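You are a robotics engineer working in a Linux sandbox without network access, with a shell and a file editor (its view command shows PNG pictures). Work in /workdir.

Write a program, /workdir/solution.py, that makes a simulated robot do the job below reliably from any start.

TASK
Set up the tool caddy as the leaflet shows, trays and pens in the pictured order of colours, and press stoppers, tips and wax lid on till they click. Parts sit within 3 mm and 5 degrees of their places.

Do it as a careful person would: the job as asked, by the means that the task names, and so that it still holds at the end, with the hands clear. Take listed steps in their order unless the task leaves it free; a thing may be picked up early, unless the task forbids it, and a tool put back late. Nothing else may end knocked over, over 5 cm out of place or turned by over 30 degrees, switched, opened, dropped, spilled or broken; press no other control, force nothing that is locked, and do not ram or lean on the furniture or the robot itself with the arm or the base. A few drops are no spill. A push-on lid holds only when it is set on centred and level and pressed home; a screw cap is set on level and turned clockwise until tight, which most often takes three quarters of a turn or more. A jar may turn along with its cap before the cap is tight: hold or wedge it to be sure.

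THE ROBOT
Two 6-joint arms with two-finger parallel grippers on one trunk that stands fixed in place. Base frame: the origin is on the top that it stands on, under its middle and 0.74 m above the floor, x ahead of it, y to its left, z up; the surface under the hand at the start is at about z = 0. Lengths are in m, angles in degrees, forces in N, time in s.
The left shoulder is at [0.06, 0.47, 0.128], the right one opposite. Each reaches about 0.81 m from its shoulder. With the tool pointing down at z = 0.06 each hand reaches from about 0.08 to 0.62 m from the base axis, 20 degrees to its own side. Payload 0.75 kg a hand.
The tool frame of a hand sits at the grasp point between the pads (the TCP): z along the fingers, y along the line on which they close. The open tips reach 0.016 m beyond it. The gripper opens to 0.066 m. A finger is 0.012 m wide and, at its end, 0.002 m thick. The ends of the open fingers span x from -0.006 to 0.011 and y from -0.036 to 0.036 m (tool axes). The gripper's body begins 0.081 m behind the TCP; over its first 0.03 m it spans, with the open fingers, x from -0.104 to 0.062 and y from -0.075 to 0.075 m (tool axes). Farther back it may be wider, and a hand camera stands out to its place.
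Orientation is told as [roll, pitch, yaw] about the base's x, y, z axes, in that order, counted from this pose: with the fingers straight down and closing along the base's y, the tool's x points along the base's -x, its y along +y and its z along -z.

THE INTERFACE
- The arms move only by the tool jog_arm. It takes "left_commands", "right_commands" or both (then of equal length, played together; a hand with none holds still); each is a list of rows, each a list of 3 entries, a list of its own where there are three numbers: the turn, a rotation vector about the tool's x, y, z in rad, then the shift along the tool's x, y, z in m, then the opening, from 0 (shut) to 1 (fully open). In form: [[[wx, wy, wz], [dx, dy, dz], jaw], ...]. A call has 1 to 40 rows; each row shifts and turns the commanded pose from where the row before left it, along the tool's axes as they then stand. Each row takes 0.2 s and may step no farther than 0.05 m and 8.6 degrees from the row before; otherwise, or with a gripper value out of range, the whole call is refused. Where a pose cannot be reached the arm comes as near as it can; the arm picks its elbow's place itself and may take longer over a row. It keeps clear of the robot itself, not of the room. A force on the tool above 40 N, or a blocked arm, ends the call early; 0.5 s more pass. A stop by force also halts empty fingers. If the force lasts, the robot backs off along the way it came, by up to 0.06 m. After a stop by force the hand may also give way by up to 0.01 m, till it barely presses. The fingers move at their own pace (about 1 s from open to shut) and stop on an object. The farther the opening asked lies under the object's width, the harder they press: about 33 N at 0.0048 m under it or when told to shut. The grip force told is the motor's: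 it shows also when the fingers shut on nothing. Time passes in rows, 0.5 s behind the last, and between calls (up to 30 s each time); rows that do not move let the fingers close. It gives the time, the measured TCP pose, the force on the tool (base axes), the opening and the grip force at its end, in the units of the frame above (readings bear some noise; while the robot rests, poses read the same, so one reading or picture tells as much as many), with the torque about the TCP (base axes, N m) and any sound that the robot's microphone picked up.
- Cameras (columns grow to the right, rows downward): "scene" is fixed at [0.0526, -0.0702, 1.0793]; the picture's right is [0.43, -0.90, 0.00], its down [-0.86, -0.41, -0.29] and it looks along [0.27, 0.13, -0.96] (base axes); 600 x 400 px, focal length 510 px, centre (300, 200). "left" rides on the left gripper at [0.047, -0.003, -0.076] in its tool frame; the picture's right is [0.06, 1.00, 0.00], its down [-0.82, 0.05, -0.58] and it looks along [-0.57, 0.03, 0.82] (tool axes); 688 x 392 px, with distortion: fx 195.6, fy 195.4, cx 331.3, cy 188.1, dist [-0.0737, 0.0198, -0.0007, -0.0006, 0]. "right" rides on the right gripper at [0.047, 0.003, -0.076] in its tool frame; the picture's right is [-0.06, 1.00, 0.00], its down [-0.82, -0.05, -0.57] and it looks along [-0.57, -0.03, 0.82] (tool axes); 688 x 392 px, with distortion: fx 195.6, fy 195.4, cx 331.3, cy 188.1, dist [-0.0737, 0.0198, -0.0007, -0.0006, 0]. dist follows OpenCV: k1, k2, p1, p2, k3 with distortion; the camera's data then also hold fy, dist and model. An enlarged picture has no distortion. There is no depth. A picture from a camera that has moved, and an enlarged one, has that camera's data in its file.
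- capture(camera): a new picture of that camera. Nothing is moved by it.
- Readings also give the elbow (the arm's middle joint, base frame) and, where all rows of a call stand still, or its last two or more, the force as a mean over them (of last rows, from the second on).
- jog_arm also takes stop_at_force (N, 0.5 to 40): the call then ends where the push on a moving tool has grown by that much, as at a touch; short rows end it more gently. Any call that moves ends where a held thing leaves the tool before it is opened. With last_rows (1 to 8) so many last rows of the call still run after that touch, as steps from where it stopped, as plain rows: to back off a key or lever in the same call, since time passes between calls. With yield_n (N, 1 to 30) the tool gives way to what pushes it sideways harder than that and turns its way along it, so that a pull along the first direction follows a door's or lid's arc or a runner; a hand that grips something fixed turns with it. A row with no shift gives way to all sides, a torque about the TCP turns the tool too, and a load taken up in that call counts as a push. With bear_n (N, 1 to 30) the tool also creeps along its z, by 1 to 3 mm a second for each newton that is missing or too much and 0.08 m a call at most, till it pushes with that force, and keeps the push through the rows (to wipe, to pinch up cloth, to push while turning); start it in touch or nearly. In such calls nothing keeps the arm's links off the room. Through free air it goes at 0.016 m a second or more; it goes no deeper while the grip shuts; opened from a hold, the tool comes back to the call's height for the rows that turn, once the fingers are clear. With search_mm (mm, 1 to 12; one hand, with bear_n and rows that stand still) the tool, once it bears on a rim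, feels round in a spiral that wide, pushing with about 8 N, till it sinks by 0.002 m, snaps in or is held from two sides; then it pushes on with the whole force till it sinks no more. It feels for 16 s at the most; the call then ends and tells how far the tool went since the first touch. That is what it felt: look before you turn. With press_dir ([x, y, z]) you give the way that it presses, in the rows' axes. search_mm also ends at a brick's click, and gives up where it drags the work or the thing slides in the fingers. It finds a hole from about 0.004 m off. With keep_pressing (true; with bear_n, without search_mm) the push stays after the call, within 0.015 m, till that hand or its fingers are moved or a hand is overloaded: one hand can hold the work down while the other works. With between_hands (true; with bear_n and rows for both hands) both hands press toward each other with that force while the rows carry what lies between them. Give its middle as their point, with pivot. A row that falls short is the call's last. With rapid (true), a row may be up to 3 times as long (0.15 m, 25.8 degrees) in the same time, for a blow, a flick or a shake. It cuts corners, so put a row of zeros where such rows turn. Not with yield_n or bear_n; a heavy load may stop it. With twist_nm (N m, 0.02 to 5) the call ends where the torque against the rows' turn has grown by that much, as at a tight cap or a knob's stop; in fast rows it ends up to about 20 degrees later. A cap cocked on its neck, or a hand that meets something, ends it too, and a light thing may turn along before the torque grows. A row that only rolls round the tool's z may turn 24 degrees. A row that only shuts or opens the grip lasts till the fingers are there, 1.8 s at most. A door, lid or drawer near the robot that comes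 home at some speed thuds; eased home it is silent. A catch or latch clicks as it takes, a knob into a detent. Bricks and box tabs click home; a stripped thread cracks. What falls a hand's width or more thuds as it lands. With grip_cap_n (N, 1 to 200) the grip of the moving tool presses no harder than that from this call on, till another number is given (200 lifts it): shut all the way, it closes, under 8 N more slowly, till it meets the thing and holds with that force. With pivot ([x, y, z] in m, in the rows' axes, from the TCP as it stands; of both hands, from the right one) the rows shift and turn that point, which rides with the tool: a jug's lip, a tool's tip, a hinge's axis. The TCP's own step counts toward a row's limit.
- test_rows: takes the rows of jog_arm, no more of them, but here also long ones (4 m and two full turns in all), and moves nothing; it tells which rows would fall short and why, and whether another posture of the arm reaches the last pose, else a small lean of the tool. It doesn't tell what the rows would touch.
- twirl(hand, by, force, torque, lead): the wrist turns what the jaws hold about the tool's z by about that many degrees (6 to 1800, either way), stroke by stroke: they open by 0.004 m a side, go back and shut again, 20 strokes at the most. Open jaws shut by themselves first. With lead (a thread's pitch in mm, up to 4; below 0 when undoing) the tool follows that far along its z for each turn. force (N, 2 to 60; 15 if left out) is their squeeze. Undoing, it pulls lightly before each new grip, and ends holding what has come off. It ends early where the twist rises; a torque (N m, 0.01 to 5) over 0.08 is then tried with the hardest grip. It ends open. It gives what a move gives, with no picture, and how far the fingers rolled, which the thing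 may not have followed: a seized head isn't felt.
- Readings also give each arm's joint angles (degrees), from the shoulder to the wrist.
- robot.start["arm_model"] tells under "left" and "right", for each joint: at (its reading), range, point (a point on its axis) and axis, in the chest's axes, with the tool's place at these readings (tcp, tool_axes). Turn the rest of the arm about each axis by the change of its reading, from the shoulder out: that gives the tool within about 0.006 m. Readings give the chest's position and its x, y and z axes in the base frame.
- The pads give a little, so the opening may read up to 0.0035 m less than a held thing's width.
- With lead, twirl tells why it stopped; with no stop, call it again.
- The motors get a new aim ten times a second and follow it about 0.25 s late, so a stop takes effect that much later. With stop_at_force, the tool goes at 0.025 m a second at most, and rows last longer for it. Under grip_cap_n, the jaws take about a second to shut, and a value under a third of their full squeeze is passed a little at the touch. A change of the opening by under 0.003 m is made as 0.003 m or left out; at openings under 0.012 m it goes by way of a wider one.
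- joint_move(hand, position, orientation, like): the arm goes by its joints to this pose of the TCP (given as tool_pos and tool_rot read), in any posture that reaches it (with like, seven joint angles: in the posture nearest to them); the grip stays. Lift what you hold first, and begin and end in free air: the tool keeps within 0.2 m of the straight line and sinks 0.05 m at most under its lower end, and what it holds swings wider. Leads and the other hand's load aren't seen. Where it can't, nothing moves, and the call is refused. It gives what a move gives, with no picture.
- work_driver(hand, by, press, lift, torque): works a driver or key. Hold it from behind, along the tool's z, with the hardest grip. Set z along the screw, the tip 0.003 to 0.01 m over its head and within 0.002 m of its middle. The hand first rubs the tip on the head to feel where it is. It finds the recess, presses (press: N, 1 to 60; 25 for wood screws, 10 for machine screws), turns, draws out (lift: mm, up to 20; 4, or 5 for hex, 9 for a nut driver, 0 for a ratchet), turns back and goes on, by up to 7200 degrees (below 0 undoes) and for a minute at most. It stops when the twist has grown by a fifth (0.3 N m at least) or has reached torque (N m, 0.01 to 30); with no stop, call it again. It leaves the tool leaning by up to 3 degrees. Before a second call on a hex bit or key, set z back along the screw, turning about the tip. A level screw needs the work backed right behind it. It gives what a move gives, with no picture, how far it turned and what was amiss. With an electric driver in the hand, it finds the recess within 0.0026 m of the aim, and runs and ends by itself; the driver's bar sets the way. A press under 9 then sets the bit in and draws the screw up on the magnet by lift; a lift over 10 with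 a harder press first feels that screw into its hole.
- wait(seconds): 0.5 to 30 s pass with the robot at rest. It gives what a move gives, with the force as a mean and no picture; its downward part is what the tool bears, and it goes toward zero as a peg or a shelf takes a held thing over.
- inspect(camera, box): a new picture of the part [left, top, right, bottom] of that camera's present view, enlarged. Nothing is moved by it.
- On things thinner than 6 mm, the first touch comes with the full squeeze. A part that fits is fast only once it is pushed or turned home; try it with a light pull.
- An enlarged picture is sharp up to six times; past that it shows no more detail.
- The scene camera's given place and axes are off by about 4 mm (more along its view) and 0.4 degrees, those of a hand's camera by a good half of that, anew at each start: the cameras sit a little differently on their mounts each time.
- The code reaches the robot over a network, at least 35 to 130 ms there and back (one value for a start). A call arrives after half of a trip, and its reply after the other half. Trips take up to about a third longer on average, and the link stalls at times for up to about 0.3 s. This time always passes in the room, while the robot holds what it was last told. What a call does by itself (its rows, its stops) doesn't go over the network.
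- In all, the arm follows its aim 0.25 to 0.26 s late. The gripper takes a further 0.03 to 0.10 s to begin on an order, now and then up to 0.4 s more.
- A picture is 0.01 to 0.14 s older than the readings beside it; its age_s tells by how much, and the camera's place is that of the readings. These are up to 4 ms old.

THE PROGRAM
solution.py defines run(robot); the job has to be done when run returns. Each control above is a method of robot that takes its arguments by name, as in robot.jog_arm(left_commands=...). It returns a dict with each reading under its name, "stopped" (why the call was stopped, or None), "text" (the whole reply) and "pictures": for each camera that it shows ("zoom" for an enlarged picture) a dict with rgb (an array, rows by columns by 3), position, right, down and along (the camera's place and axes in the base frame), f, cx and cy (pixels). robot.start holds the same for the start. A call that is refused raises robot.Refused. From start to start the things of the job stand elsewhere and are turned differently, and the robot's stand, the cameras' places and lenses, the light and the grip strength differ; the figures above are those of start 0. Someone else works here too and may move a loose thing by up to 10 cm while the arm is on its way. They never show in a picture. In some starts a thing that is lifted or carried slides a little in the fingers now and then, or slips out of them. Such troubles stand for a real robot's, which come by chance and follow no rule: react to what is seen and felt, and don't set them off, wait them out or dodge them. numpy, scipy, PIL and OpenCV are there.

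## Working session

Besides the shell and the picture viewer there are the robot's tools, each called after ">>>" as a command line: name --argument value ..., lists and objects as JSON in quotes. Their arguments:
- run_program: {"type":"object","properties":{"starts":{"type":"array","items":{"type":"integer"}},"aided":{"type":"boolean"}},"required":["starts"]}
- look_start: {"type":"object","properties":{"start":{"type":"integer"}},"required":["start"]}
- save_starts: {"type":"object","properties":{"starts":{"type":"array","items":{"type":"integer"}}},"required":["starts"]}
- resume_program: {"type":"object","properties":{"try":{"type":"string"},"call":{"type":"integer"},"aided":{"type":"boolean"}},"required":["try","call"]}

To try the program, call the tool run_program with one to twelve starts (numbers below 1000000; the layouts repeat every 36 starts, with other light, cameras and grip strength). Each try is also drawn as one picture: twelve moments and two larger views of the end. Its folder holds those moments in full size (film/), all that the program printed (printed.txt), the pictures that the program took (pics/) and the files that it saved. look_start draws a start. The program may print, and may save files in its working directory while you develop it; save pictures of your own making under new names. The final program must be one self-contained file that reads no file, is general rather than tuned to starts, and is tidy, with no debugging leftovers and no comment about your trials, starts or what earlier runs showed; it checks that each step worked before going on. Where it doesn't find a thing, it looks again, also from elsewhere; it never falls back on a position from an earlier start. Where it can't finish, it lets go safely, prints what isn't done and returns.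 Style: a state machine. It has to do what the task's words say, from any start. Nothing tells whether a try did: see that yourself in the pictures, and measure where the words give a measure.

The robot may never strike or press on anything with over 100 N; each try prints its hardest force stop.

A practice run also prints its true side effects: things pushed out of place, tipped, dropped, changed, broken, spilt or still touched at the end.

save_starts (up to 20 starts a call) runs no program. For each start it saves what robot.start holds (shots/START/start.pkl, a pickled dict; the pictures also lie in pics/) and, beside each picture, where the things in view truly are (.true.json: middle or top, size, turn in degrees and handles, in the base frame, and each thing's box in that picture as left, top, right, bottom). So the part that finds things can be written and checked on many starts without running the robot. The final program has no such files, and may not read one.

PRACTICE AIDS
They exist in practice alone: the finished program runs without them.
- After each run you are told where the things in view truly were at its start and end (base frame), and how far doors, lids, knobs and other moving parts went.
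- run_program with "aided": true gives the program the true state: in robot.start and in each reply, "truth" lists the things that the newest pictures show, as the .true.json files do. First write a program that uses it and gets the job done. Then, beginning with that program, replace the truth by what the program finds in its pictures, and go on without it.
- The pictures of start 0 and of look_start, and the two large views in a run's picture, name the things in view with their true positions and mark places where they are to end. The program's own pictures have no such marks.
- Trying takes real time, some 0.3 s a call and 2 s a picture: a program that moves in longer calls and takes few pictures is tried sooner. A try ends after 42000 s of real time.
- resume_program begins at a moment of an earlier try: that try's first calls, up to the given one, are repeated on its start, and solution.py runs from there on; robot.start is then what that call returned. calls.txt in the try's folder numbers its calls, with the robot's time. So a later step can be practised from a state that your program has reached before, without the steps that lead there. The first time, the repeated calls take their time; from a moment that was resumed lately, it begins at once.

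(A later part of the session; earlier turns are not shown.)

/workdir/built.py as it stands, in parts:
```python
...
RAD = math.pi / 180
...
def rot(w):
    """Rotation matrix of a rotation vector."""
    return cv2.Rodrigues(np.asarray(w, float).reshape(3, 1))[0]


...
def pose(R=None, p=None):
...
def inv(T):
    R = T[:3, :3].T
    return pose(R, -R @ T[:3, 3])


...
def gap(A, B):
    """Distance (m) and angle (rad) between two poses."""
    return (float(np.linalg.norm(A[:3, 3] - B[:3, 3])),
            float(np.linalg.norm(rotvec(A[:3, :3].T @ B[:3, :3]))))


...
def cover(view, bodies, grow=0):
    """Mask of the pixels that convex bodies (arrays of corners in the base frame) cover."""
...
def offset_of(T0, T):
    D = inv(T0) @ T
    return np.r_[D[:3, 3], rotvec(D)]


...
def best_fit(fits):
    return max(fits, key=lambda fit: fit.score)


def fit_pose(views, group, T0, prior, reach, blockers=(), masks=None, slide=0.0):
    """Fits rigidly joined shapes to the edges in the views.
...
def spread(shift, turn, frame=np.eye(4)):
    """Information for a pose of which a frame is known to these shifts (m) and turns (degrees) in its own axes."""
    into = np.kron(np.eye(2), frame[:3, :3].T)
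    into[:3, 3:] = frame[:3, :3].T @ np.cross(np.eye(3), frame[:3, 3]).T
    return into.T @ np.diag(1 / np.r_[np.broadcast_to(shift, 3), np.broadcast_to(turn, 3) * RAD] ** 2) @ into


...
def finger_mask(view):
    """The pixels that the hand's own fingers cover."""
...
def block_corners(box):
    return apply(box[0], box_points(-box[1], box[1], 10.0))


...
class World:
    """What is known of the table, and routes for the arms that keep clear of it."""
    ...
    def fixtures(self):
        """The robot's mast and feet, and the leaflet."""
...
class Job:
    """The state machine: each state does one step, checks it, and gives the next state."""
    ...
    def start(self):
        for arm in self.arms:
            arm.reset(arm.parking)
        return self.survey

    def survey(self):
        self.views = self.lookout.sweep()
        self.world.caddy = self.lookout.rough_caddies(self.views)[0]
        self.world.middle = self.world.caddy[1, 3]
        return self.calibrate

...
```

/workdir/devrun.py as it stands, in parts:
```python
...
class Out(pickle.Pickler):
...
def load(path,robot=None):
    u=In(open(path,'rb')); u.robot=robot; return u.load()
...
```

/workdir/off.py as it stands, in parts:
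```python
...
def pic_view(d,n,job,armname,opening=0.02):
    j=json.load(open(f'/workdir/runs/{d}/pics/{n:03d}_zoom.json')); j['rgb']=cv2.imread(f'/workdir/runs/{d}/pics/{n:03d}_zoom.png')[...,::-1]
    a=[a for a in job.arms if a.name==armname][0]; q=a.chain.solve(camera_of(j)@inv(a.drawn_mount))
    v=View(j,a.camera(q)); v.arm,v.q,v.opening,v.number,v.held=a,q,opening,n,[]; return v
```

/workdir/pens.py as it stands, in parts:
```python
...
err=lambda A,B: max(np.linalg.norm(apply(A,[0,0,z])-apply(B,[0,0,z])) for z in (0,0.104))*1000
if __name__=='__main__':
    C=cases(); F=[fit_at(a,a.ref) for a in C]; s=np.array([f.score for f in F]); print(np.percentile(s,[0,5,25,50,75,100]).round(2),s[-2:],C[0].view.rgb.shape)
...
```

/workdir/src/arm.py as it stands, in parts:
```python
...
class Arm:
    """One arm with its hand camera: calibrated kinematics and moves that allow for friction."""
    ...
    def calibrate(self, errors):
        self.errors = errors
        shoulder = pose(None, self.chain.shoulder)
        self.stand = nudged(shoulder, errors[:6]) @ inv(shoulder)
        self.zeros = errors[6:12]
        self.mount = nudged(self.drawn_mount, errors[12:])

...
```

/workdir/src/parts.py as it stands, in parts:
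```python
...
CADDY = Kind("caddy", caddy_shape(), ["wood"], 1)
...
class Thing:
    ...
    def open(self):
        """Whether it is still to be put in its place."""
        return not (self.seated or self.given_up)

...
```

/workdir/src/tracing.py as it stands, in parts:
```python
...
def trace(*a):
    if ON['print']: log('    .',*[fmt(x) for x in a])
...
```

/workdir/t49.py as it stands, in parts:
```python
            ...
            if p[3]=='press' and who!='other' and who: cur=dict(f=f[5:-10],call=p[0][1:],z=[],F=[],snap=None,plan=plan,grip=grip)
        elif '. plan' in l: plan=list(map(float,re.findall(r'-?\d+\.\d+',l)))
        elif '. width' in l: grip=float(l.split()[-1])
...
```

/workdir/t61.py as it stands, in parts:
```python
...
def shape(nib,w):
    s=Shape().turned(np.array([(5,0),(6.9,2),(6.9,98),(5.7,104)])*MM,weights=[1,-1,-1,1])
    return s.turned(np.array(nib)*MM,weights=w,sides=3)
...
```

```bash
cd /workdir && cp built_081.py solution.py; grep -n -E "calibrate|zeros|leaflet" runs/084_start8611/trace.txt | cut -c1-170 | head -30; echo; grep -n -E "calibrate|zeros" runs/080_start7279/trace.txt | cut -c1-170 | head -20; grep -n "class Calibration" -A75 src/sight.py
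```

```text
3:[35 t=32 cpu=1] calibrate 
4:    . fit 025_calibrate 0.78 [18.8 -28.2 -15.9][1.6 1.7 -1.5]
5:    . fit 026_calibrate 0.78 [-14.9 -11.1 -25.4][-4.3 -0.0 0.2]
6:    . fit 027_calibrate 0.93 [3.9 4.1 -9.0][-4.6 -4.6 -1.1]
7:    . fit 028_calibrate 0.96 [-1.5 5.8 1.5][-0.6 -1.9 -0.7]
8:    . fit 029_calibrate 0.88 [10.6 0.7 -6.8][0.8 -1.4 -0.2]
9:    . fit 030_calibrate 0.96 [-0.8 -3.1 1.8][0.5 -0.1 0.0]
10:    . fit 031_calibrate 0.91 [1.8 4.6 -1.5][0.8 -0.6 0.2]
11:    . fit 032_calibrate 0.94 [1.3 0.2 0.2][-0.0 -0.5 0.1]
12:    . leaflet 0.49 [514.5 78.3 6.6]
14:    . fit 033_calibrate 0.90 [-0.1 -0.7 -0.1][-0.2 0.0 -0.0]
15:    . fit 034_calibrate 0.89 [0.2 -0.0 -0.6][0.0 0.1 -0.0]
16:    . fit 035_calibrate 0.91 [-0.2 0.1 -0.1][-0.2 -0.1 -0.1]
17:    . fit 036_calibrate 0.90 [-0.1 0.0 -0.2][-0.0 0.1 0.1]
18:    . fit 037_calibrate 0.97 [-3.7 6.1 4.4][0.2 -0.4 1.4]
19:    . fit 038_calibrate 0.74 [-9.5 -7.8 -7.6][1.1 1.1 1.1]
20:    . fit 039_calibrate 0.97 [-14.0 4.5 -5.4][0.8 -0.6 1.9]
21:    . fit 040_calibrate 0.97 [5.9 1.6 0.2][0.6 -2.2 -1.7]
22:    . leaflet 0.58 [513.1 78.0 4.0]
24:    . zeros [-0.6 -0.2 -0.2 1.3 1.0 1.2] [-0.1 -1.6 0.4 4.0 -1.1 -1.5] caddy [248.0 93.2]
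25:[70 t=127 cpu=7] read_leaflet 

3:[35 t=31 cpu=1] calibrate 
4:    . fit 025_calibrate 0.78 [21.9 -34.1 -11.9][2.7 1.6 -1.5]
5:    . fit 026_calibrate 0.75 [-16.8 -15.9 -23.6][-4.9 0.4 1.4]
6:    . fit 027_calibrate 0.92 [-5.8 12.4 -3.4][-4.8 -5.0 0.2]
7:    . fit 028_calibrate 0.97 [-4.0 6.3 0.9][-1.0 -2.3 -1.9]
8:    . fit 029_calibrate 0.88 [19.1 3.4 -9.6][1.1 -1.2 -2.9]
9:    . fit 030_calibrate 0.96 [-4.4 -4.8 0.6][-0.4 -0.3 -0.4]
10:    . fit 031_calibrate 0.90 [0.1 0.2 -0.4][0.3 -0.6 0.1]
11:    . fit 032_calibrate 0.94 [0.9 0.4 0.1][0.0 -0.6 0.1]
14:    . fit 033_calibrate 0.91 [0.7 0.4 -0.1][-0.0 0.1 0.1]
15:    . fit 034_calibrate 0.92 [-0.1 -0.1 -0.2][-0.0 0.2 0.1]
16:    . fit 035_calibrate 0.92 [-0.8 0.5 -0.4][-0.1 0.0 -0.0]
17:    . fit 036_calibrate 0.90 [0.5 -0.3 -0.1][-0.1 -0.2 0.1]
18:    . fit 037_calibrate 0.95 [-0.2 0.0 -0.0][-0.4 -0.1 0.0]
19:    . fit 038_calibrate 0.95 [1.1 -0.2 -0.0][-0.5 -0.2 0.2]
20:    . fit 039_calibrate 0.92 [0.2 0.0 -1.1][0.1 -0.1 -0.1]
21:    . fit 040_calibrate 0.97 [0.4 0.2 -0.5][0.0 -0.2 0.1]
24:    . zeros [-0.7 -0.2 -0.2 1.3 1.0 1.1] [-1.0 -0.2 -0.4 4.7 -0.8 -1.9] caddy [258.1 89.8]
139:class Calibration:
140-    """Finds the arms' errors, and the caddy's place, from the caddy's pose in their cameras."""
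141-
142-    def __init__(self, arms):
143-        self.arms, self.sightings, self.places = arms, [], []
144-
145-    def begin(self, T):
146-        """Starts a new place of the caddy."""
147-        self.places.append(self.standing(T))
148-
149-    @staticmethod
150-    def standing(T):
151-        return pose(rz(heading(T[:3, 0])), T[:3, 3] * [1, 1, 0])
152-
153-    @property
154-    def caddy(self):
155-        return self.places[-1]
156-
157-    def moved(self, view, fit):
158-        """Whether a fit shows the caddy farther from its place than the arm's errors explain."""
159-        known = sum(s[0] is view.arm for s in self.sightings)
160-        return gap(fit.T, self.caddy)[0] > (0.07, 0.04, 0.02, 0.012)[min(known, 3)]
161-
162-    def add(self, view, fit):
163-        doubt = np.linalg.inv(fit.information + spread(0.03, 6))
164-        self.sightings.append((view.arm, view.q, inv(view.pose) @ fit.T, doubt, len(self.places) - 1))
165-        for _ in range(3 if len(self.sightings) < 12 else 1):
166-            self.improve()
167-
168-    def improve(self):
169-        size = len(Arm.SPREAD)
170-        prior = 1 / np.r_[Arm.SPREAD, Arm.SPREAD, np.full(3 * len(self.places), 1.0)] ** 2
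171-        H = np.diag(prior)
172-        g = -prior * np.r_[self.arms[0].errors, self.arms[1].errors, np.zeros(3 * len(self.places))]
173-        for arm, q, seen, doubt, number in self.sightings:
174-            caddy, camera = self.places[number], arm.camera(q)
175-            axes, points, _ = arm.chain.frames(q + arm.zeros)
176-            turns = np.vstack([np.eye(3), axes @ arm.stand[:3, :3].T, camera[:3, :3].T])
177-            about = np.vstack([apply(arm.stand, [arm.chain.shoulder] * 3 + list(points)), [camera[:3, 3]] * 3])
178-            swing = np.c_[np.cross(turns, caddy[:3, 3] - about), turns]
179-            motions = np.vstack([np.eye(3, 6), swing[:9], np.c_[camera[:3, :3].T, np.zeros((3, 3))], swing[9:]])
180-            into = np.kron(np.eye(2), caddy[:3, :3].T)
181-            J = np.zeros((6, len(g)))
182-            first = size * self.arms.index(arm)
183-            J[:, first:first + size] = into @ motions.T
184-            J[:, 2 * size + 3 * number:][:, :3] = -into[:, [0, 1, 5]]
185-            joints = J[:, first + 6:first + 12]
186-            miss = offset_of(caddy, camera @ seen)
187-            W = np.linalg.inv(doubt + joints @ joints.T * (0.04 * RAD) ** 2)
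188-            W /= 1 + (miss @ W @ miss / 30 if len(self.sightings) > 8 else 0)
189-            H += J.T @ W @ J
190-            g -= J.T @ W @ miss
191-        step = np.linalg.solve(H, g)
192-        for k, arm in enumerate(self.arms):
193-            arm.calibrate(arm.errors + step[k * size:(k + 1) * size])
194-        self.places = [shifted(T @ pose(rz(turn)), [x, y, 0])
195-                       for T, (x, y, turn) in zip(self.places, step[2 * size:].reshape(-1, 3))]
196-
197-
198-# -------------------------------------------------------------- the leaflet
199-
200-# The leaflet's frame lies in the middle of its lower edge: x to the reader's right, y up the sheet.
201-SHEET = np.array([0.42, 0.297])
202-SHEET_LEAN = rz(-90 * RAD) @ rx(60 * RAD)
203-# Printed areas, in mm from the top left corner, with their darkness.
204-INK = [(0.5, [(12, 6), (187, 6), (187, 26), (12, 26)]), (1.0, [(14, 90), (32, 56), (104, 80), (88, 112)]),
205-       (0.6, [(114, 88), (132, 58), (204, 80), (186, 112)]), (0.5, [(214, 88), (232, 58), (304, 80), (286, 112)]),
206-       (0.4, [(311, 64), (382, 92), (372, 117), (311, 117)]), (0.4, [(10, 162), (81, 182), (74, 203), (10, 203)]),
207-       (0.5, [(125, 181), (136, 162), (193, 176), (182, 201)]), (0.5, [(226, 181), (236, 162), (291, 176), (280, 201)]),
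208-       (1.0, [(64, 265), (80, 237), (154, 258), (139, 286)]), (1.0, [(254, 220), (362, 220), (362, 286), (254, 286)])]
209-TRAYS_DRAWN = [[(u, v) for u in range(c - 5, c + 6) for v in range(254, 276, 2)] for c in (268, 294, 320, 346)]
210-PENS_DRAWN = [[(u + j, v + k) for j in range(-4, 5) for k in range(-4, 5)]
211-              for u, v in ((90, 225), (106, 230), (122, 235))]
212-
213-
214-def on_sheet(uv):
```

```bash
cd /workdir && ls runs/084_start8611/fits | head -20; python - <<'EOF'
import cv2,glob,numpy as np
ims=[]
for n in ('025','026','027','037','038','039'):
    f=glob.glob(f'runs/084_start8611/fits/{n}_*')[0]; im=cv2.imread(f); im=cv2.resize(im,(500,int(500*im.shape[0]/im.shape[1]))); im=cv2.copyMakeBorder(im,0,max(0,380-im.shape[0]),0,0,0)[:380]
    cv2.putText(im,n,(4,18),0,0.6,(0,255,255),2); ims.append(im)
cv2.imwrite('v/cal84.png',np.vstack([np.hstack(ims[:3]),np.hstack(ims[3:])]))
import re
rows=[]
for f in sorted(glob.glob('runs/0[4-9]*/trace.txt')):
    L=[l for l in open(f) if '_calibrate' in l]
    if len(L)<12: continue
    v=[list(map(float,re.findall(r'-?\d+\.\d+',l))) for l in L]
    sc=np.array([x[0] for x in v]); d=np.array([np.linalg.norm(x[1:4]) for x in v])
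    rows.append((f,sc,d))
S=np.concatenate([r[1] for r in rows]); print(len(rows),'runs; score quantiles',np.quantile(S,[.005,.01,.02,.05,.1,.25,.5]).round(2), 'share<0.85',(S<0.85).mean().round(3),'<0.82',(S<0.82).mean().round(3))
D=np.concatenate([r[2][8:] for r in rows]); print('2nd round miss',np.quantile(D,[.5,.75,.9,.95,.99]).round(1))
for f,sc,d in rows:
    if sc.min()<0.82 or d[8:].max()>4: print(f[5:-10],'low',[(i,s) for i,s in enumerate(sc) if s<0.85],'2nd',d[8:].round(0))
EOF
```

```text
025_calibrate.jpg
026_calibrate.jpg
027_calibrate.jpg
028_calibrate.jpg
029_calibrate.jpg
030_calibrate.jpg
031_calibrate.jpg
032_calibrate.jpg
033_calibrate.jpg
034_calibrate.jpg
035_calibrate.jpg
036_calibrate.jpg
037_calibrate.jpg
038_calibrate.jpg
039_calibrate.jpg
040_calibrate.jpg
044_examine-green-tray.jpg
045_lying-green-tray.jpg
046_held-green-tray.jpg
047_held-green-tray.jpg
52 runs; score quantiles [0.66 0.74 0.84 0.88 0.89 0.92 0.94] share<0.85 0.02 <0.82 0.019
2nd round miss [ 0.7  1.1  1.7  2.4 13.5]
040_start1415 low [(4, np.float64(0.81))] 2nd [2. 4. 1. 0. 1. 1. 1. 1.]
052_start2509 low [(0, np.float64(0.65)), (4, np.float64(0.66))] 2nd [2. 1. 0. 1. 1. 1. 1. 1.]
052_start2805 low [] 2nd [ 2. 41.  3.  3.  0.  1.  1.  1.]
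055_start3061 low [(4, np.float64(0.71))] 2nd [2. 0. 1. 1. 1. 0. 0. 0.]
058_start3283 low [(0, np.float64(0.8))] 2nd [1. 1. 1. 1. 3. 0. 1. 1.]
075_start6613 low [(0, np.float64(0.72)), (1, np.float64(0.62))] 2nd [1. 1. 1. 0. 2. 1. 2. 2.]
079_start7279 low [(0, np.float64(0.79))] 2nd [ 1.  1.  1. 76.  2.  1.  1.  1.]
080_start7279 low [(0, np.float64(0.78)), (1, np.float64(0.75))] 2nd [1. 0. 1. 1. 0. 1. 1. 1.]
080_start7353 low [] 2nd [ 1.  1. 58.  1.  2.  2.  3.  2.]
084_start7945 low [(0, np.float64(0.62)), (1, np.float64(0.68)), (4, np.float64(0.66))] 2nd [1. 1. 1. 1. 4. 2. 1. 2.]
084_start8611 low [(0, np.float64(0.78)), (1, np.float64(0.78)), (13, np.float64(0.74))] 2nd [ 1.  1.  0.  0.  8. 14. 16.  6.]
```

View /workdir/v/cal84.png

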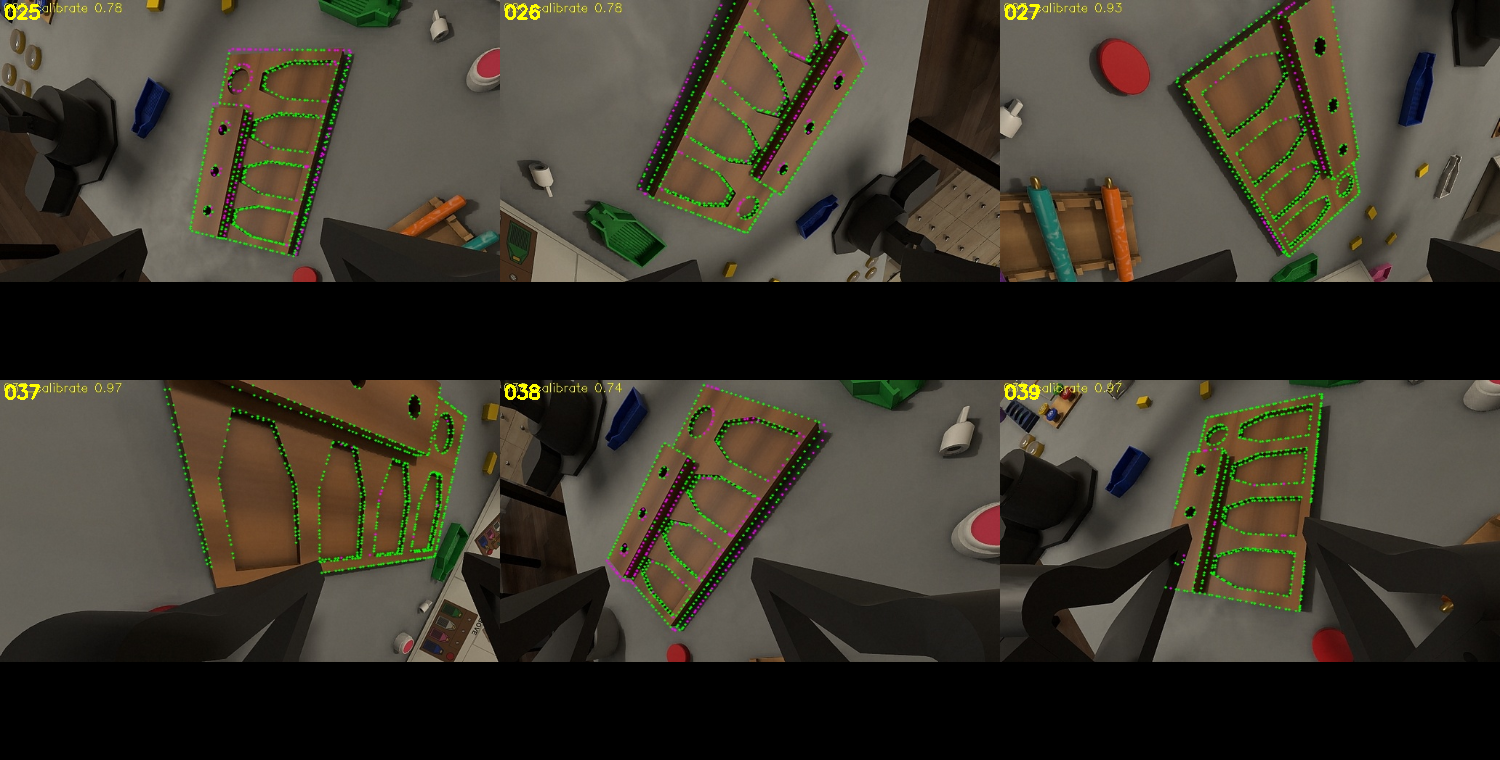

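```bash
cd /workdir && grep -n "def caddy_guess" -A62 src/sight.py; cat off.py; grep -n "def calibrate" -A10 src/arm.py; grep -n "SPREAD" src/arm.py
```

```text
100:def caddy_guess(views, low, high):
101-    """The likeliest caddy-sized wooden rectangle that the views show between two corners: its score and pose."""
102-    cell, size = 0.005, 76
103-    plane = pose(None, [low[0] - size * cell / 2, low[1] - size * cell / 2, 0.018])
104-    shape = tuple((np.subtract(high, low)[::-1] / cell).astype(int) + size)
105-    image, seen = flatten(views, plane, shape, cell)
106-    wood = (2 * likeness(image, "wood") - 1).astype(np.float32) * seen
107-    x, y = np.meshgrid(*[(np.arange(size) - size / 2 + 0.5) * cell] * 2)
108-    angles = np.arange(0, 180, 4) * RAD
109-    scores = []
110-    for a in angles:
111-        beyond = np.maximum(np.abs(x * math.cos(a) + y * math.sin(a)) - CADDY.half[0],
112-                            np.abs(y * math.cos(a) - x * math.sin(a)) - CADDY.half[1])
113-        stencil = np.where(beyond < 0, 1.0, -1.0 * (beyond < 0.03)).astype(np.float32)
114-        scores.append(cv2.matchTemplate(wood, stencil, cv2.TM_CCORR) / np.abs(stencil).sum())
115-    turn, row, column = np.unravel_index(np.argmax(scores), np.shape(scores))
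116-    place = np.r_[np.add(low, (np.array([column, row]) - 0.5) * cell), 0]
117-    return float(scores[turn][row, column]), pose(rz(angles[turn]), place)
118-
119-
120-def fit_caddy(view, group, guess, doubt, mask):
121-    """The caddy's pose as one view shows it, from a guess that may be off by doubt (m)."""
122-    loose = spread(0.03, 6)
123-    fit = fit_pose([view], group, guess, loose, min(doubt, 0.012), masks=[mask], slide=doubt)
124-    return fit_pose([view], group, fit.T, loose, 0.004, masks=[mask])
125-
126-
127-def seek_caddy(view, group, near, mask):
128-    """The best fit of the caddy anywhere within 0.12 m of a pose."""
129-    guess = caddy_guess([view], near[:2, 3] - 0.12, near[:2, 3] + 0.12)[1]
130-    guess = guess @ pose(rz(math.pi * (guess[:3, 0] @ near[:3, 0] < 0)))
131-    best = Fit(guess)
132-    for turn in (0, 180, 5, 185, -5, 175):
133-        best = best_fit([best, fit_caddy(view, group, guess @ pose(rz(turn * RAD)), 0.025, mask)])
134-        if best.score > 0.8:
135-            break
136-    return best
137-
138-
139-class Calibration:
140-    """Finds the arms' errors, and the caddy's place, from the caddy's pose in their cameras."""
141-
142-    def __init__(self, arms):
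143-        self.arms, self.sightings, self.places = arms, [], []
144-
145-    def begin(self, T):
146-        """Starts a new place of the caddy."""
147-        self.places.append(self.standing(T))
148-
149-    @staticmethod
150-    def standing(T):
151-        return pose(rz(heading(T[:3, 0])), T[:3, 3] * [1, 1, 0])
152-
153-    @property
154-    def caddy(self):
155-        return self.places[-1]
156-
157-    def moved(self, view, fit):
158-        """Whether a fit shows the caddy farther from its place than the arm's errors explain."""
159-        known = sum(s[0] is view.arm for s in self.sightings)
160-        return gap(fit.T, self.caddy)[0] > (0.07, 0.04, 0.02, 0.012)[min(known, 3)]
161-
162-    def add(self, view, fit):
"""offline replay helpers"""
from devrun import *
from dev import sheet
def rundir(r):
    a=str(r).split(':'); return sorted(glob.glob(f'/workdir/runs/{int(a[0]):03d}_start{a[1] if len(a)>1 else "*"}'))[0]
def state(r,call,name='*'): return load(sorted(glob.glob(f'{rundir(r)}/states/{call:04d}_{name}.pk*'))[0])[0]
def view_of(r,n,job):
    d=pickle.load(open(f'{rundir(r)}/views/{n:03d}.pkl','rb')); a=[a for a in job.arms if a.name==d['arm']][0]
    v=View(dict(rgb=cv2.imdecode(d['png'],1),f=d['f'],cx=d['centre'][0]+.5,cy=d['centre'][1]+.5),a.camera(d['q'])); v.arm,v.q,v.opening,v.number=a,d['q'],d['opening'],n; v.held=[(a.thing.kind.shape,a.tool(v.q)@a.hold)] if a.thing else []; return v
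def scratch():
    import shutil; shutil.rmtree('/workdir/runs/000_start0',ignore_errors=True); os.makedirs('/workdir/runs/000_start0'); os.chdir('/workdir/runs/000_start0'); tracing.ON['print']=True; tracing.log=print
def pic_view(d,n,job,armname,opening=0.02):
    j=json.load(open(f'/workdir/runs/{d}/pics/{n:03d}_zoom.json')); j['rgb']=cv2.imread(f'/workdir/runs/{d}/pics/{n:03d}_zoom.png')[...,::-1]
    a=[a for a in job.arms if a.name==armname][0]; q=a.chain.solve(camera_of(j)@inv(a.drawn_mount))
    v=View(j,a.camera(q)); v.arm,v.q,v.opening,v.number,v.held=a,q,opening,n,[]; return v
37:    def calibrate(self, errors):
38-        self.errors = errors
39-        shoulder = pose(None, self.chain.shoulder)
40-        self.stand = nudged(shoulder, errors[:6]) @ inv(shoulder)
41-        self.zeros = errors[6:12]
42-        self.mount = nudged(self.drawn_mount, errors[12:])
43-
44-    def tool(self, q=None):
45-        """The true pose of the tool at these joint readings."""
46-        return self.stand @ self.chain.forward((self.q if q is None else q) + self.zeros)
47-
17:    SPREAD = np.r_[0.006, 0.006, 0.002, np.array([0.3, 0.3, 0.3, 1.5, 0.4, 0.5, 2.5, 2.5, 2.5]) * RAD,
31:        self.calibrate(np.zeros(len(self.SPREAD)))
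```

```bash
cd /workdir && cat t76.py | head -40; sed -n 319,360p src/fit.py; ls -d runs/*/pics | wc -l; for d in runs/081_start7427 runs/072_* runs/084_start8611; do ls $d/pics | wc -l; done | tr '\n' ' '; ls runs/083_start8611/pics | sed -n '1,8p;55,62p' | tr '\n' ' '; df -h . | tail -1
```

```text
from off import *
import arm as A, world as W
D='077_start7205'
class R: pass
r=R(); r.start=pickle.load(open('/workdir/shots/7205/start.pkl','rb'))
job=Job(r); w=job.world
ns=sorted(int(os.path.basename(f)[:3]) for f in glob.glob(f'/workdir/runs/{D}/pics/*_zoom.png')); queue=list(ns)
def zoom(self,box=None):
    n=queue.pop(0); v=pic_view(D,n,job,self.name,self.width); self.q=v.q
    v.held=[(self.thing.kind.shape,self.tool(v.q)@self.hold)] if self.thing else []
    return v
A.Arm.zoom=zoom; A.Arm.look=zoom
W.World.reach=lambda self,arm,goal,opening=None: goal is not None
scratch()
job.survey(); job.calibrate(); print(queue[:3]); job.read_leaflet()
print(queue[:3],w.wall,w.middle)
t=w.things[0]; job.thing=t; job.locate(); job.plan(); a=job.arm; a.width=0.06
fit=job.lookout.lying(a,t); t.T=fit.T
a.width=0.0445; a.thing=t; a.hold=inv(job.grasp.G); job.lookout.held(a,0.002)
for k in range(4):
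    job.lookout.held(a); job.lookout.caddy_in(a.look(),0.003); job.lookout.caddy_in(a.look(),0.001); job.aim(); print('caddy',w.caddy[:3,3]*1000)
    n=queue[0]; job.lookout.held(a); job.miss()
    v=pic_view(D,n,job,a.name,a.width); v.held=[(t.kind.shape,a.tool(v.q)@a.hold)]; c=w.caddy; job.lookout.caddy_in(v,0.002); job.aim(); job.miss(); w.caddy=c
def fit_pose(views, group, T0, prior, reach, blockers=(), masks=None, slide=0.0):
    """Fits rigidly joined shapes to the edges in the views.

    prior is the 6 x 6 information about the pose (shift, then turn, in its own axes),
    reach how far (m) an edge may lie from its guess, slide how far the whole may.
    """
    masks = masks or [None] * len(views)
    T = T0

    def visible():
        found = [Trace(v, T, group, blockers, m) for v, m in zip(views, masks)]
        return [t for t in found if len(t) >= 12]

    traces = visible()
    if traces and slide:
        first = traces[0]
        shift = first.best_shift(T, max(4.0, slide * first.scale))
        _, normal = first.lines(T)
        first.search(T, 2)
        J = first.match(T, 1.0)[2]
        H = J.T @ J / len(J) * 4 + prior + np.diag([0, 0, 0, 1e5, 1e5, 1e5])
        T = nudged(T, np.linalg.solve(H, J.T @ (normal @ shift) / len(J) * 4))
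        traces = visible()
    H = np.zeros((6, 6))
    for stage, share in enumerate((1.0, 0.45, 0.0)):
        if stage == 2:
            traces = visible()
        if not traces:
            return Fit(T0)
        radii = [float(np.clip(reach * share * t.scale, 3.0, 40.0)) for t in traces]
        for t, radius in zip(traces, radii):
            t.search(T, radius)
        for narrowing in (0.55, 0.55, 0.45, 0.45, 0.35, 0.3, 0.25, 0.25):
            H, g = np.zeros((6, 6)), np.zeros(6)
            for t, radius in zip(traces, radii):
                sigma = max(0.8, radius * narrowing)
                miss, weight, J = t.match(T, sigma)
                weight = weight * min(1.0, 40 / len(t)) / (0.5 * sigma) ** 2
                H += (J.T * weight) @ J
                g += J.T @ (weight * miss)
            T = nudged(T, np.linalg.solve(H + prior, g - prior @ offset_of(T0, T)))
    weights = [t.match(T, 1.0)[1].sum() * 1.3 / t.weight.sum() for t in traces]
197
394 380 380 374 384 362 356 416 358 340 368 360 376 2354 000_left.json 000_left.png 000_right.json 000_right.png 000_scene.json 000_scene.png 005_zoom.json 005_zoom.png 042_zoom.json 042_zoom.png 045_zoom.json 045_zoom.png 047_zoom.json 047_zoom.png 050_zoom.json 050_zoom.png /dev/vda        252G   37G   45G  45% /
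```

>>> save_starts --starts '[7427,7464,7501,7538,7575,7612,7649,7686,7723,7760,7797,7834,7871,7908,7945,7982,8019,8056,8093,8130]'

```text
shots/7427: start.pkl, pics/000_scene.true.json, pics/000_right.true.json, pics/000_left.true.json
shots/7464: start.pkl, pics/000_scene.true.json, pics/000_right.true.json, pics/000_left.true.json
shots/7501: start.pkl, pics/000_scene.true.json, pics/000_right.true.json, pics/000_left.true.json
shots/7538: start.pkl, pics/000_scene.true.json, pics/000_right.true.json, pics/000_left.true.json
shots/7575: start.pkl, pics/000_scene.true.json, pics/000_right.true.json, pics/000_left.true.json
shots/7612: start.pkl, pics/000_scene.true.json, pics/000_right.true.json, pics/000_left.true.json
shots/7649: start.pkl, pics/000_scene.true.json, pics/000_right.true.json, pics/000_left.true.json
shots/7686: start.pkl, pics/000_scene.true.json, pics/000_right.true.json, pics/000_left.true.json
shots/7723: start.pkl, pics/000_scene.true.json, pics/000_right.true.json, pics/000_left.true.json
shots/7760: start.pkl, pics/000_scene.true.json, pics/000_right.true.json, pics/000_left.true.json
shots/7797: start.pkl, pics/000_scene.true.json, pics/000_right.true.json, pics/000_left.true.json
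shots/7834: start.pkl, pics/000_scene.true.json, pics/000_right.true.json, pics/000_left.true.json
shots/7871: start.pkl, pics/000_scene.true.json, pics/000_right.true.json, pics/000_left.true.json
shots/7908: start.pkl, pics/000_scene.true.json, pics/000_right.true.json, pics/000_left.true.json
shots/7945: start.pkl, pics/000_scene.true.json, pics/000_right.true.json, pics/000_left.true.json
shots/7982: start.pkl, pics/000_scene.true.json, pics/000_right.true.json, pics/000_left.true.json
shots/8019: start.pkl, pics/000_scene.true.json, pics/000_right.true.json, pics/000_left.true.json
shots/8056: start.pkl, pics/000_scene.true.json, pics/000_right.true.json, pics/000_left.true.json
shots/8093: start.pkl, pics/000_scene.true.json, pics/000_right.true.json, pics/000_left.true.json
shots/8130: start.pkl, pics/000_scene.true.json, pics/000_right.true.json, pics/000_left.true.json
```

>>> save_starts --starts '[8167,8204,8241,8278,8315,8352,8389,8426,8463,8500,8537,8574,8611,8648,8685,8722,7279,6613,7353,2509]'

```text
shots/8167: start.pkl, pics/000_scene.true.json, pics/000_right.true.json, pics/000_left.true.json
shots/8204: start.pkl, pics/000_scene.true.json, pics/000_right.true.json, pics/000_left.true.json
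shots/8241: start.pkl, pics/000_scene.true.json, pics/000_right.true.json, pics/000_left.true.json
shots/8278: start.pkl, pics/000_scene.true.json, pics/000_right.true.json, pics/000_left.true.json
shots/8315: start.pkl, pics/000_scene.true.json, pics/000_right.true.json, pics/000_left.true.json
shots/8352: start.pkl, pics/000_scene.true.json, pics/000_right.true.json, pics/000_left.true.json
shots/8389: start.pkl, pics/000_scene.true.json, pics/000_right.true.json, pics/000_left.true.json
shots/8426: start.pkl, pics/000_scene.true.json, pics/000_right.true.json, pics/000_left.true.json
shots/8463: start.pkl, pics/000_scene.true.json, pics/000_right.true.json, pics/000_left.true.json
shots/8500: start.pkl, pics/000_scene.true.json, pics/000_right.true.json, pics/000_left.true.json
shots/8537: start.pkl, pics/000_scene.true.json, pics/000_right.true.json, pics/000_left.true.json
shots/8574: start.pkl, pics/000_scene.true.json, pics/000_right.true.json, pics/000_left.true.json
shots/8611: start.pkl, pics/000_scene.true.json, pics/000_right.true.json, pics/000_left.true.json
shots/8648: start.pkl, pics/000_scene.true.json, pics/000_right.true.json, pics/000_left.true.json
shots/8685: start.pkl, pics/000_scene.true.json, pics/000_right.true.json, pics/000_left.true.json
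shots/8722: start.pkl, pics/000_scene.true.json, pics/000_right.true.json, pics/000_left.true.json
shots/7279: start.pkl, pics/000_scene.true.json, pics/000_right.true.json, pics/000_left.true.json
shots/6613: start.pkl, pics/000_scene.true.json, pics/000_right.true.json, pics/000_left.true.json
shots/7353: start.pkl, pics/000_scene.true.json, pics/000_right.true.json, pics/000_left.true.json
shots/2509: start.pkl, pics/000_scene.true.json, pics/000_right.true.json, pics/000_left.true.json
```

```bash
cd /workdir && mkdir -p cal && cat > t83.py <<'EOF'
"""replay survey + calibrate from a run's pictures; keep the calibration views"""
from off import *
import arm as A, world as W, look as L
class R: pass
def replay(D):
    r=R(); r.start=pickle.load(open(f'/workdir/shots/{D.split("start")[1]}/start.pkl','rb'))
    job=Job(r); queue=sorted(int(os.path.basename(f).split('_')[0]) for f in glob.glob(f'/workdir/runs/{D}/pics/*_zoom.png'))
    def zoom(self,box=None):
        v=pic_view(D,queue.pop(0),job,self.name,0.066); self.q=v.q; return v
    A.Arm.zoom=zoom; A.Arm.look=zoom
    W.World.reach=lambda self,arm,goal,opening=None: goal is not None
    rec=[]
    L.trace_fit=lambda name,view,fit,T: rec.append((view,fit,T))
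    job.survey(); job.calibrate()
    return job,rec
if __name__=='__main__':
    Ds=[os.path.basename(d) for d in sorted(glob.glob('/workdir/runs/08[1-4]_*'))]+['080_start7279','079_start7279','075_start6613','080_start7353','052_start2509','077_start7205']
    for D in Ds[int(sys.argv[1])::2]:
        try: job,rec=replay(D)
        except Exception as e: print(D,'ERR',repr(e)); continue
        sc=np.array([f.score for _,f,_ in rec]); d=np.array([gap(f.T,T)[0]*1000 for _,f,T in rec])
        if sc.min()<0.87 or d[8:].max()>3.5: print(D,'low',[(i,round(float(s),2)) for i,s in enumerate(sc) if s<0.87],'2nd',d[8:].round(0),flush=True)
        if len(sys.argv)>2:
            for v,f,_ in rec: v.cache={}; f.traces=()
            for a in job.arms: a.reply=None; a.robot=None
            Out(open(f'/workdir/cal/{D}.pkl','wb')).dump((rec,job.world.fixtures()[-1:]))
EOF
(timeout 560 python t83.py 0 keep > a.txt 2>&1 &  timeout 560 python t83.py 1 keep > b.txt 2>&1; wait); cat a.txt b.txt; ls cal | wc -l
```

```text
081_start7427 low [(4, 0.87)] 2nd [1. 2. 0. 1. 1. 0. 0. 0.]
081_start7501 low [(1, 0.87)] 2nd [1. 1. 1. 1. 1. 1. 0. 1.]
081_start7575 low [(1, 0.84)] 2nd [1. 1. 1. 0. 2. 1. 1. 1.]
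081_start7723 low [(6, 0.86)] 2nd [1. 1. 0. 1. 0. 1. 0. 0.]
082_start7871 low [(4, 0.86), (10, 0.85)] 2nd [0. 0. 0. 1. 1. 1. 0. 0.]
082_start7945 low [(4, 0.79)] 2nd [7. 3. 0. 0. 0. 1. 1. 1.]
082_start8019 low [(0, 0.7)] 2nd [2. 1. 1. 0. 1. 1. 0. 1.]
082_start8093 low [(1, 0.86), (2, 0.85), (13, 0.85)] 2nd [1. 1. 0. 0. 1. 1. 1. 0.]
083_start8315 low [(0, 0.64)] 2nd [0. 1. 2. 1. 1. 2. 1. 0.]
083_start8389 low [(4, 0.71)] 2nd [1. 1. 1. 0. 0. 0. 1. 0.]
083_start8611 low [(0, 0.77), (1, 0.79)] 2nd [ 0.  1.  1.  0.  9. 14.  6.  5.]
083_start8685 low [(2, 0.87)] 2nd [1. 0. 1. 1. 4. 1. 1. 2.]
084_start7945 low [(0, 0.75), (4, 0.68)] 2nd [1. 1. 1. 1. 2. 1. 1. 0.]
084_start8611 low [(0, 0.78), (1, 0.78), (13, 0.75)] 2nd [ 1.  1.  0.  0.  8. 15. 16.  6.]
079_start7279 low [(0, 0.79)] 2nd [ 1.  0.  1. 76.  3.  1.  1.  0.]
080_start7353 low [(14, 0.86)] 2nd [ 0.  1. 57.  0.  2.  2.  3.  2.]
077_start7205 low [(0, 0.83), (15, 0.82)] 2nd [ 2.  2.  1.  1.  3.  1.  1. 59.]
081_start7538 low [(1, 0.86)] 2nd [0. 0. 1. 0. 1. 0. 1. 1.]
081_start7760 low [(1, 0.87), (6, 0.84)] 2nd [1. 0. 0. 1. 1. 0. 0. 1.]
082_start7982 low [(6, 0.86)] 2nd [1. 1. 1. 1. 2. 1. 0. 0.]
082_start8278 low [(5, 0.85)] 2nd [1. 1. 1. 1. 0. 1. 0. 0.]
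083_start8722 low [(1, 0.84)] 2nd [1. 1. 3. 1. 1. 1. 0. 1.]
084_start7982 low [(5, 0.86)] 2nd [1. 1. 1. 0. 1. 0. 0. 0.]
080_start7279 low [(0, 0.78), (1, 0.76)] 2nd [ 1.  1.  1.  1. 16. 12. 10.  6.]
075_start6613 low [(0, 0.73), (1, 0.64)] 2nd [1. 0. 0. 0. 3. 0. 1. 1.]
052_start2509 low [(0, 0.65), (4, 0.61), (14, 0.87)] 2nd [1. 1. 1. 1. 1. 1. 1. 1.]
45
```

```bash
cd /workdir && cat > t84.py <<'EOF'
from off import *
loose=spread(0.03,6)
def unstick(view,fit,mask,rolls,reaches):
    out=[]
    top=pose(None,[0,0,0.02])
    for r in rolls:
        T=fit.T@top@pose(rot(np.array(r)*RAD))@inv(top)
        for reach in reaches: f=fit_pose([view],CADDY.group,T,loose,reach,masks=[mask]); T=f.T
        out.append(f)
    return out
ROLLS=[(3,0,0),(-3,0,0),(6,0,0),(-6,0,0),(9,0,0),(-9,0,0),(0,3,0),(0,-3,0)]
for p in sorted(glob.glob('cal/*.pkl'))[int(sys.argv[1])::2]:
    rec,fx=load(p)
    for i,(v,f,T) in enumerate(rec):
        if f.score<0.86:
            mask=cover(v,[block_corners(b) for b in fx])|finger_mask(v)
            t=time.time(); o=unstick(v,f,mask,ROLLS,(0.004,0.002)); b=best_fit(o); d=offset_of(f.T,b.T)
            print(p[4:-4],i,'%.2f ->'%f.score,np.array([x.score for x in o]),(d[:3]*1000).round(0),(d[3:]/RAD).round(1),'%.1fs'%(time.time()-t),flush=True)
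EOF
(python t84.py 0 > a.txt 2>&1 & python t84.py 1 > b.txt 2>&1; wait); cat a.txt b.txt
```

```text
052_start2509 0 0.65 -> [0.6447 0.9179 0.5608 0.9173 0.6351 0.7848 0.9177 0.6483] [-4.  9. 11.] [-0.9  3.1 -0.2] 0.2s
052_start2509 4 0.61 -> [0.6119 0.6004 0.6051 0.582  0.5895 0.4533 0.6294 0.5859] [ 3.  2. -3.] [0.7 0.7 0.5] 0.2s
077_start7205 0 0.83 -> [0.8272 0.9776 0.7765 0.9768 0.7723 0.8044 0.8335 0.8283] [ 0.  4. -3.] [-3.3 -0.9 -0.3] 0.2s
077_start7205 15 0.82 -> [0.8233 0.8302 0.718  0.7555 0.7219 0.757  0.7631 0.7964] [ 1. -1. -0.] [ 0.3 -0.  -0.7] 0.2s
080_start7279 0 0.78 -> [0.7834 0.7822 0.7846 0.776  0.7748 0.7426 0.7782 0.7831] [-0.  0. -0.] [0.  0.1 0. ] 0.2s
080_start7279 1 0.76 -> [0.7682 0.7688 0.6566 0.7111 0.6633 0.7024 0.7666 0.7603] [-0. -0.  0.] [-0. -0. -0.] 0.2s
081_start7575 1 0.84 -> [0.8344 0.835  0.7194 0.8327 0.5202 0.5247 0.8363 0.8329] [-0. -0. -0.] [-0.  0.  0.] 0.2s
082_start7871 4 0.86 -> [0.8576 0.8574 0.5719 0.7504 0.577  0.5955 0.8572 0.8552] [-0.  0.  0.] [0. 0. 0.] 0.3s
082_start7871 10 0.85 -> [0.8525 0.8516 0.7039 0.8526 0.614  0.6525 0.851  0.8509] [ 0. -0.  0.] [0. 0. 0.] 0.2s
082_start7945 4 0.79 -> [0.7973 0.8349 0.7893 0.9508 0.6926 0.6488 0.8373 0.7859] [  9.   8. -11.] [-0.2 -1.5 -0.7] 0.2s
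082_start8019 0 0.70 -> [0.6962 0.6992 0.6877 0.7816 0.6746 0.6587 0.6294 0.943 ] [-6.  0. -2.] [ 0.2 -1.8 -0. ] 0.2s
082_start8093 1 0.86 -> [0.8588 0.858  0.5771 0.8668 0.559  0.5455 0.8581 0.8587] [-0.  0.  0.] [0. 0. 0.] 0.2s
082_start8093 2 0.85 -> [0.8503 0.8446 0.6485 0.8492 0.6414 0.5534 0.8418 0.8423] [0. 0. 0.] [ 0. -0. -0.] 0.2s
082_start8093 13 0.85 -> [0.8481 0.8498 0.6584 0.8485 0.6044 0.5782 0.8493 0.8462] [0. 0. 0.] [ 0. -0. -0.] 0.2s
083_start8315 0 0.64 -> [0.7874 0.7343 0.8655 0.6523 0.6272 0.5811 0.6608 0.7831] [-4. -2. -0.] [ 3.7 -1.3  1. ] 0.2s
083_start8389 4 0.71 -> [0.7101 0.7121 0.7104 0.6199 0.5938 0.5668 0.7125 0.6748] [ 3.  0. -0.] [ 0.6  0.9 -0.1] 0.3s
083_start8611 0 0.77 -> [0.7638 0.7647 0.7645 0.7702 0.7658 0.7325 0.7737 0.7654] [ 0.  0. -1.] [0.6 0.  0. ] 0.2s
083_start8611 1 0.79 -> [0.7736 0.7838 0.7298 0.6681 0.7268 0.715  0.7817 0.7849] [-0. -0.  0.] [-0.   0.1  0.1] 0.2s
084_start7945 0 0.75 -> [0.907  0.9105 0.6743 0.7475 0.6762 0.7414 0.9112 0.9089] [ 0.  0. -1.] [-0.8 -0.  -0.4] 0.2s
084_start7945 4 0.68 -> [0.6879 0.6794 0.6887 0.617  0.6148 0.6442 0.6865 0.6506] [-0. -0.  0.] [0.1 0.2 0. ] 0.2s
084_start8611 0 0.78 -> [0.7718 0.7739 0.7729 0.7779 0.7764 0.7343 0.7793 0.7755] [ 0.  0. -0.] [ 0.2 -0.1 -0. ] 0.2s
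084_start8611 1 0.78 -> [0.7779 0.7792 0.7333 0.7268 0.6753 0.7149 0.7833 0.7827] [0. 0. 0.] [ 0. -0. -0.] 0.2s
084_start8611 13 0.75 -> [0.7493 0.9502 0.6833 0.7101 0.6762 0.7233 0.7346 0.7425] [ 0.  7. -2.] [-2.8 -0.4 -0.6] 0.2s
075_start6613 0 0.73 -> [0.7336 0.73   0.5952 0.5922 0.5784 0.7391 0.7283 0.729 ] [ 1. -0. -2.] [-6.4 -0.4  0.2] 0.2s
075_start6613 1 0.64 -> [0.6471 0.6476 0.5704 0.6351 0.5517 0.6392 0.6365 0.6511] [1. 5. 5.] [ 0.6  1.4 -1.8] 0.2s
079_start7279 0 0.79 -> [0.7813 0.7833 0.7881 0.7849 0.785  0.7338 0.7838 0.7788] [ 0.  0. -0.] [ 0.3 -0.1 -0.1] 0.2s
081_start7760 6 0.84 -> [0.8424 0.8432 0.771  0.844  0.4807 0.5006 0.8414 0.8413] [ 0.  0. -0.] [-0. -0. -0.] 0.2s
082_start7982 6 0.86 -> [0.8608 0.8596 0.6487 0.8609 0.5675 0.5701 0.8603 0.8593] [ 0. -0. -0.] [-0. -0. -0.] 0.2s
082_start8278 5 0.85 -> [0.8531 0.8557 0.8566 0.854  0.5769 0.582  0.8528 0.8522] [ 0. -0. -0.] [ 0. -0. -0.] 0.2s
083_start8722 1 0.84 -> [0.8449 0.8552 0.8559 0.8549 0.5031 0.477  0.8462 0.8462] [0. 0. 0.] [ 0. -0. -0.] 0.3s
```

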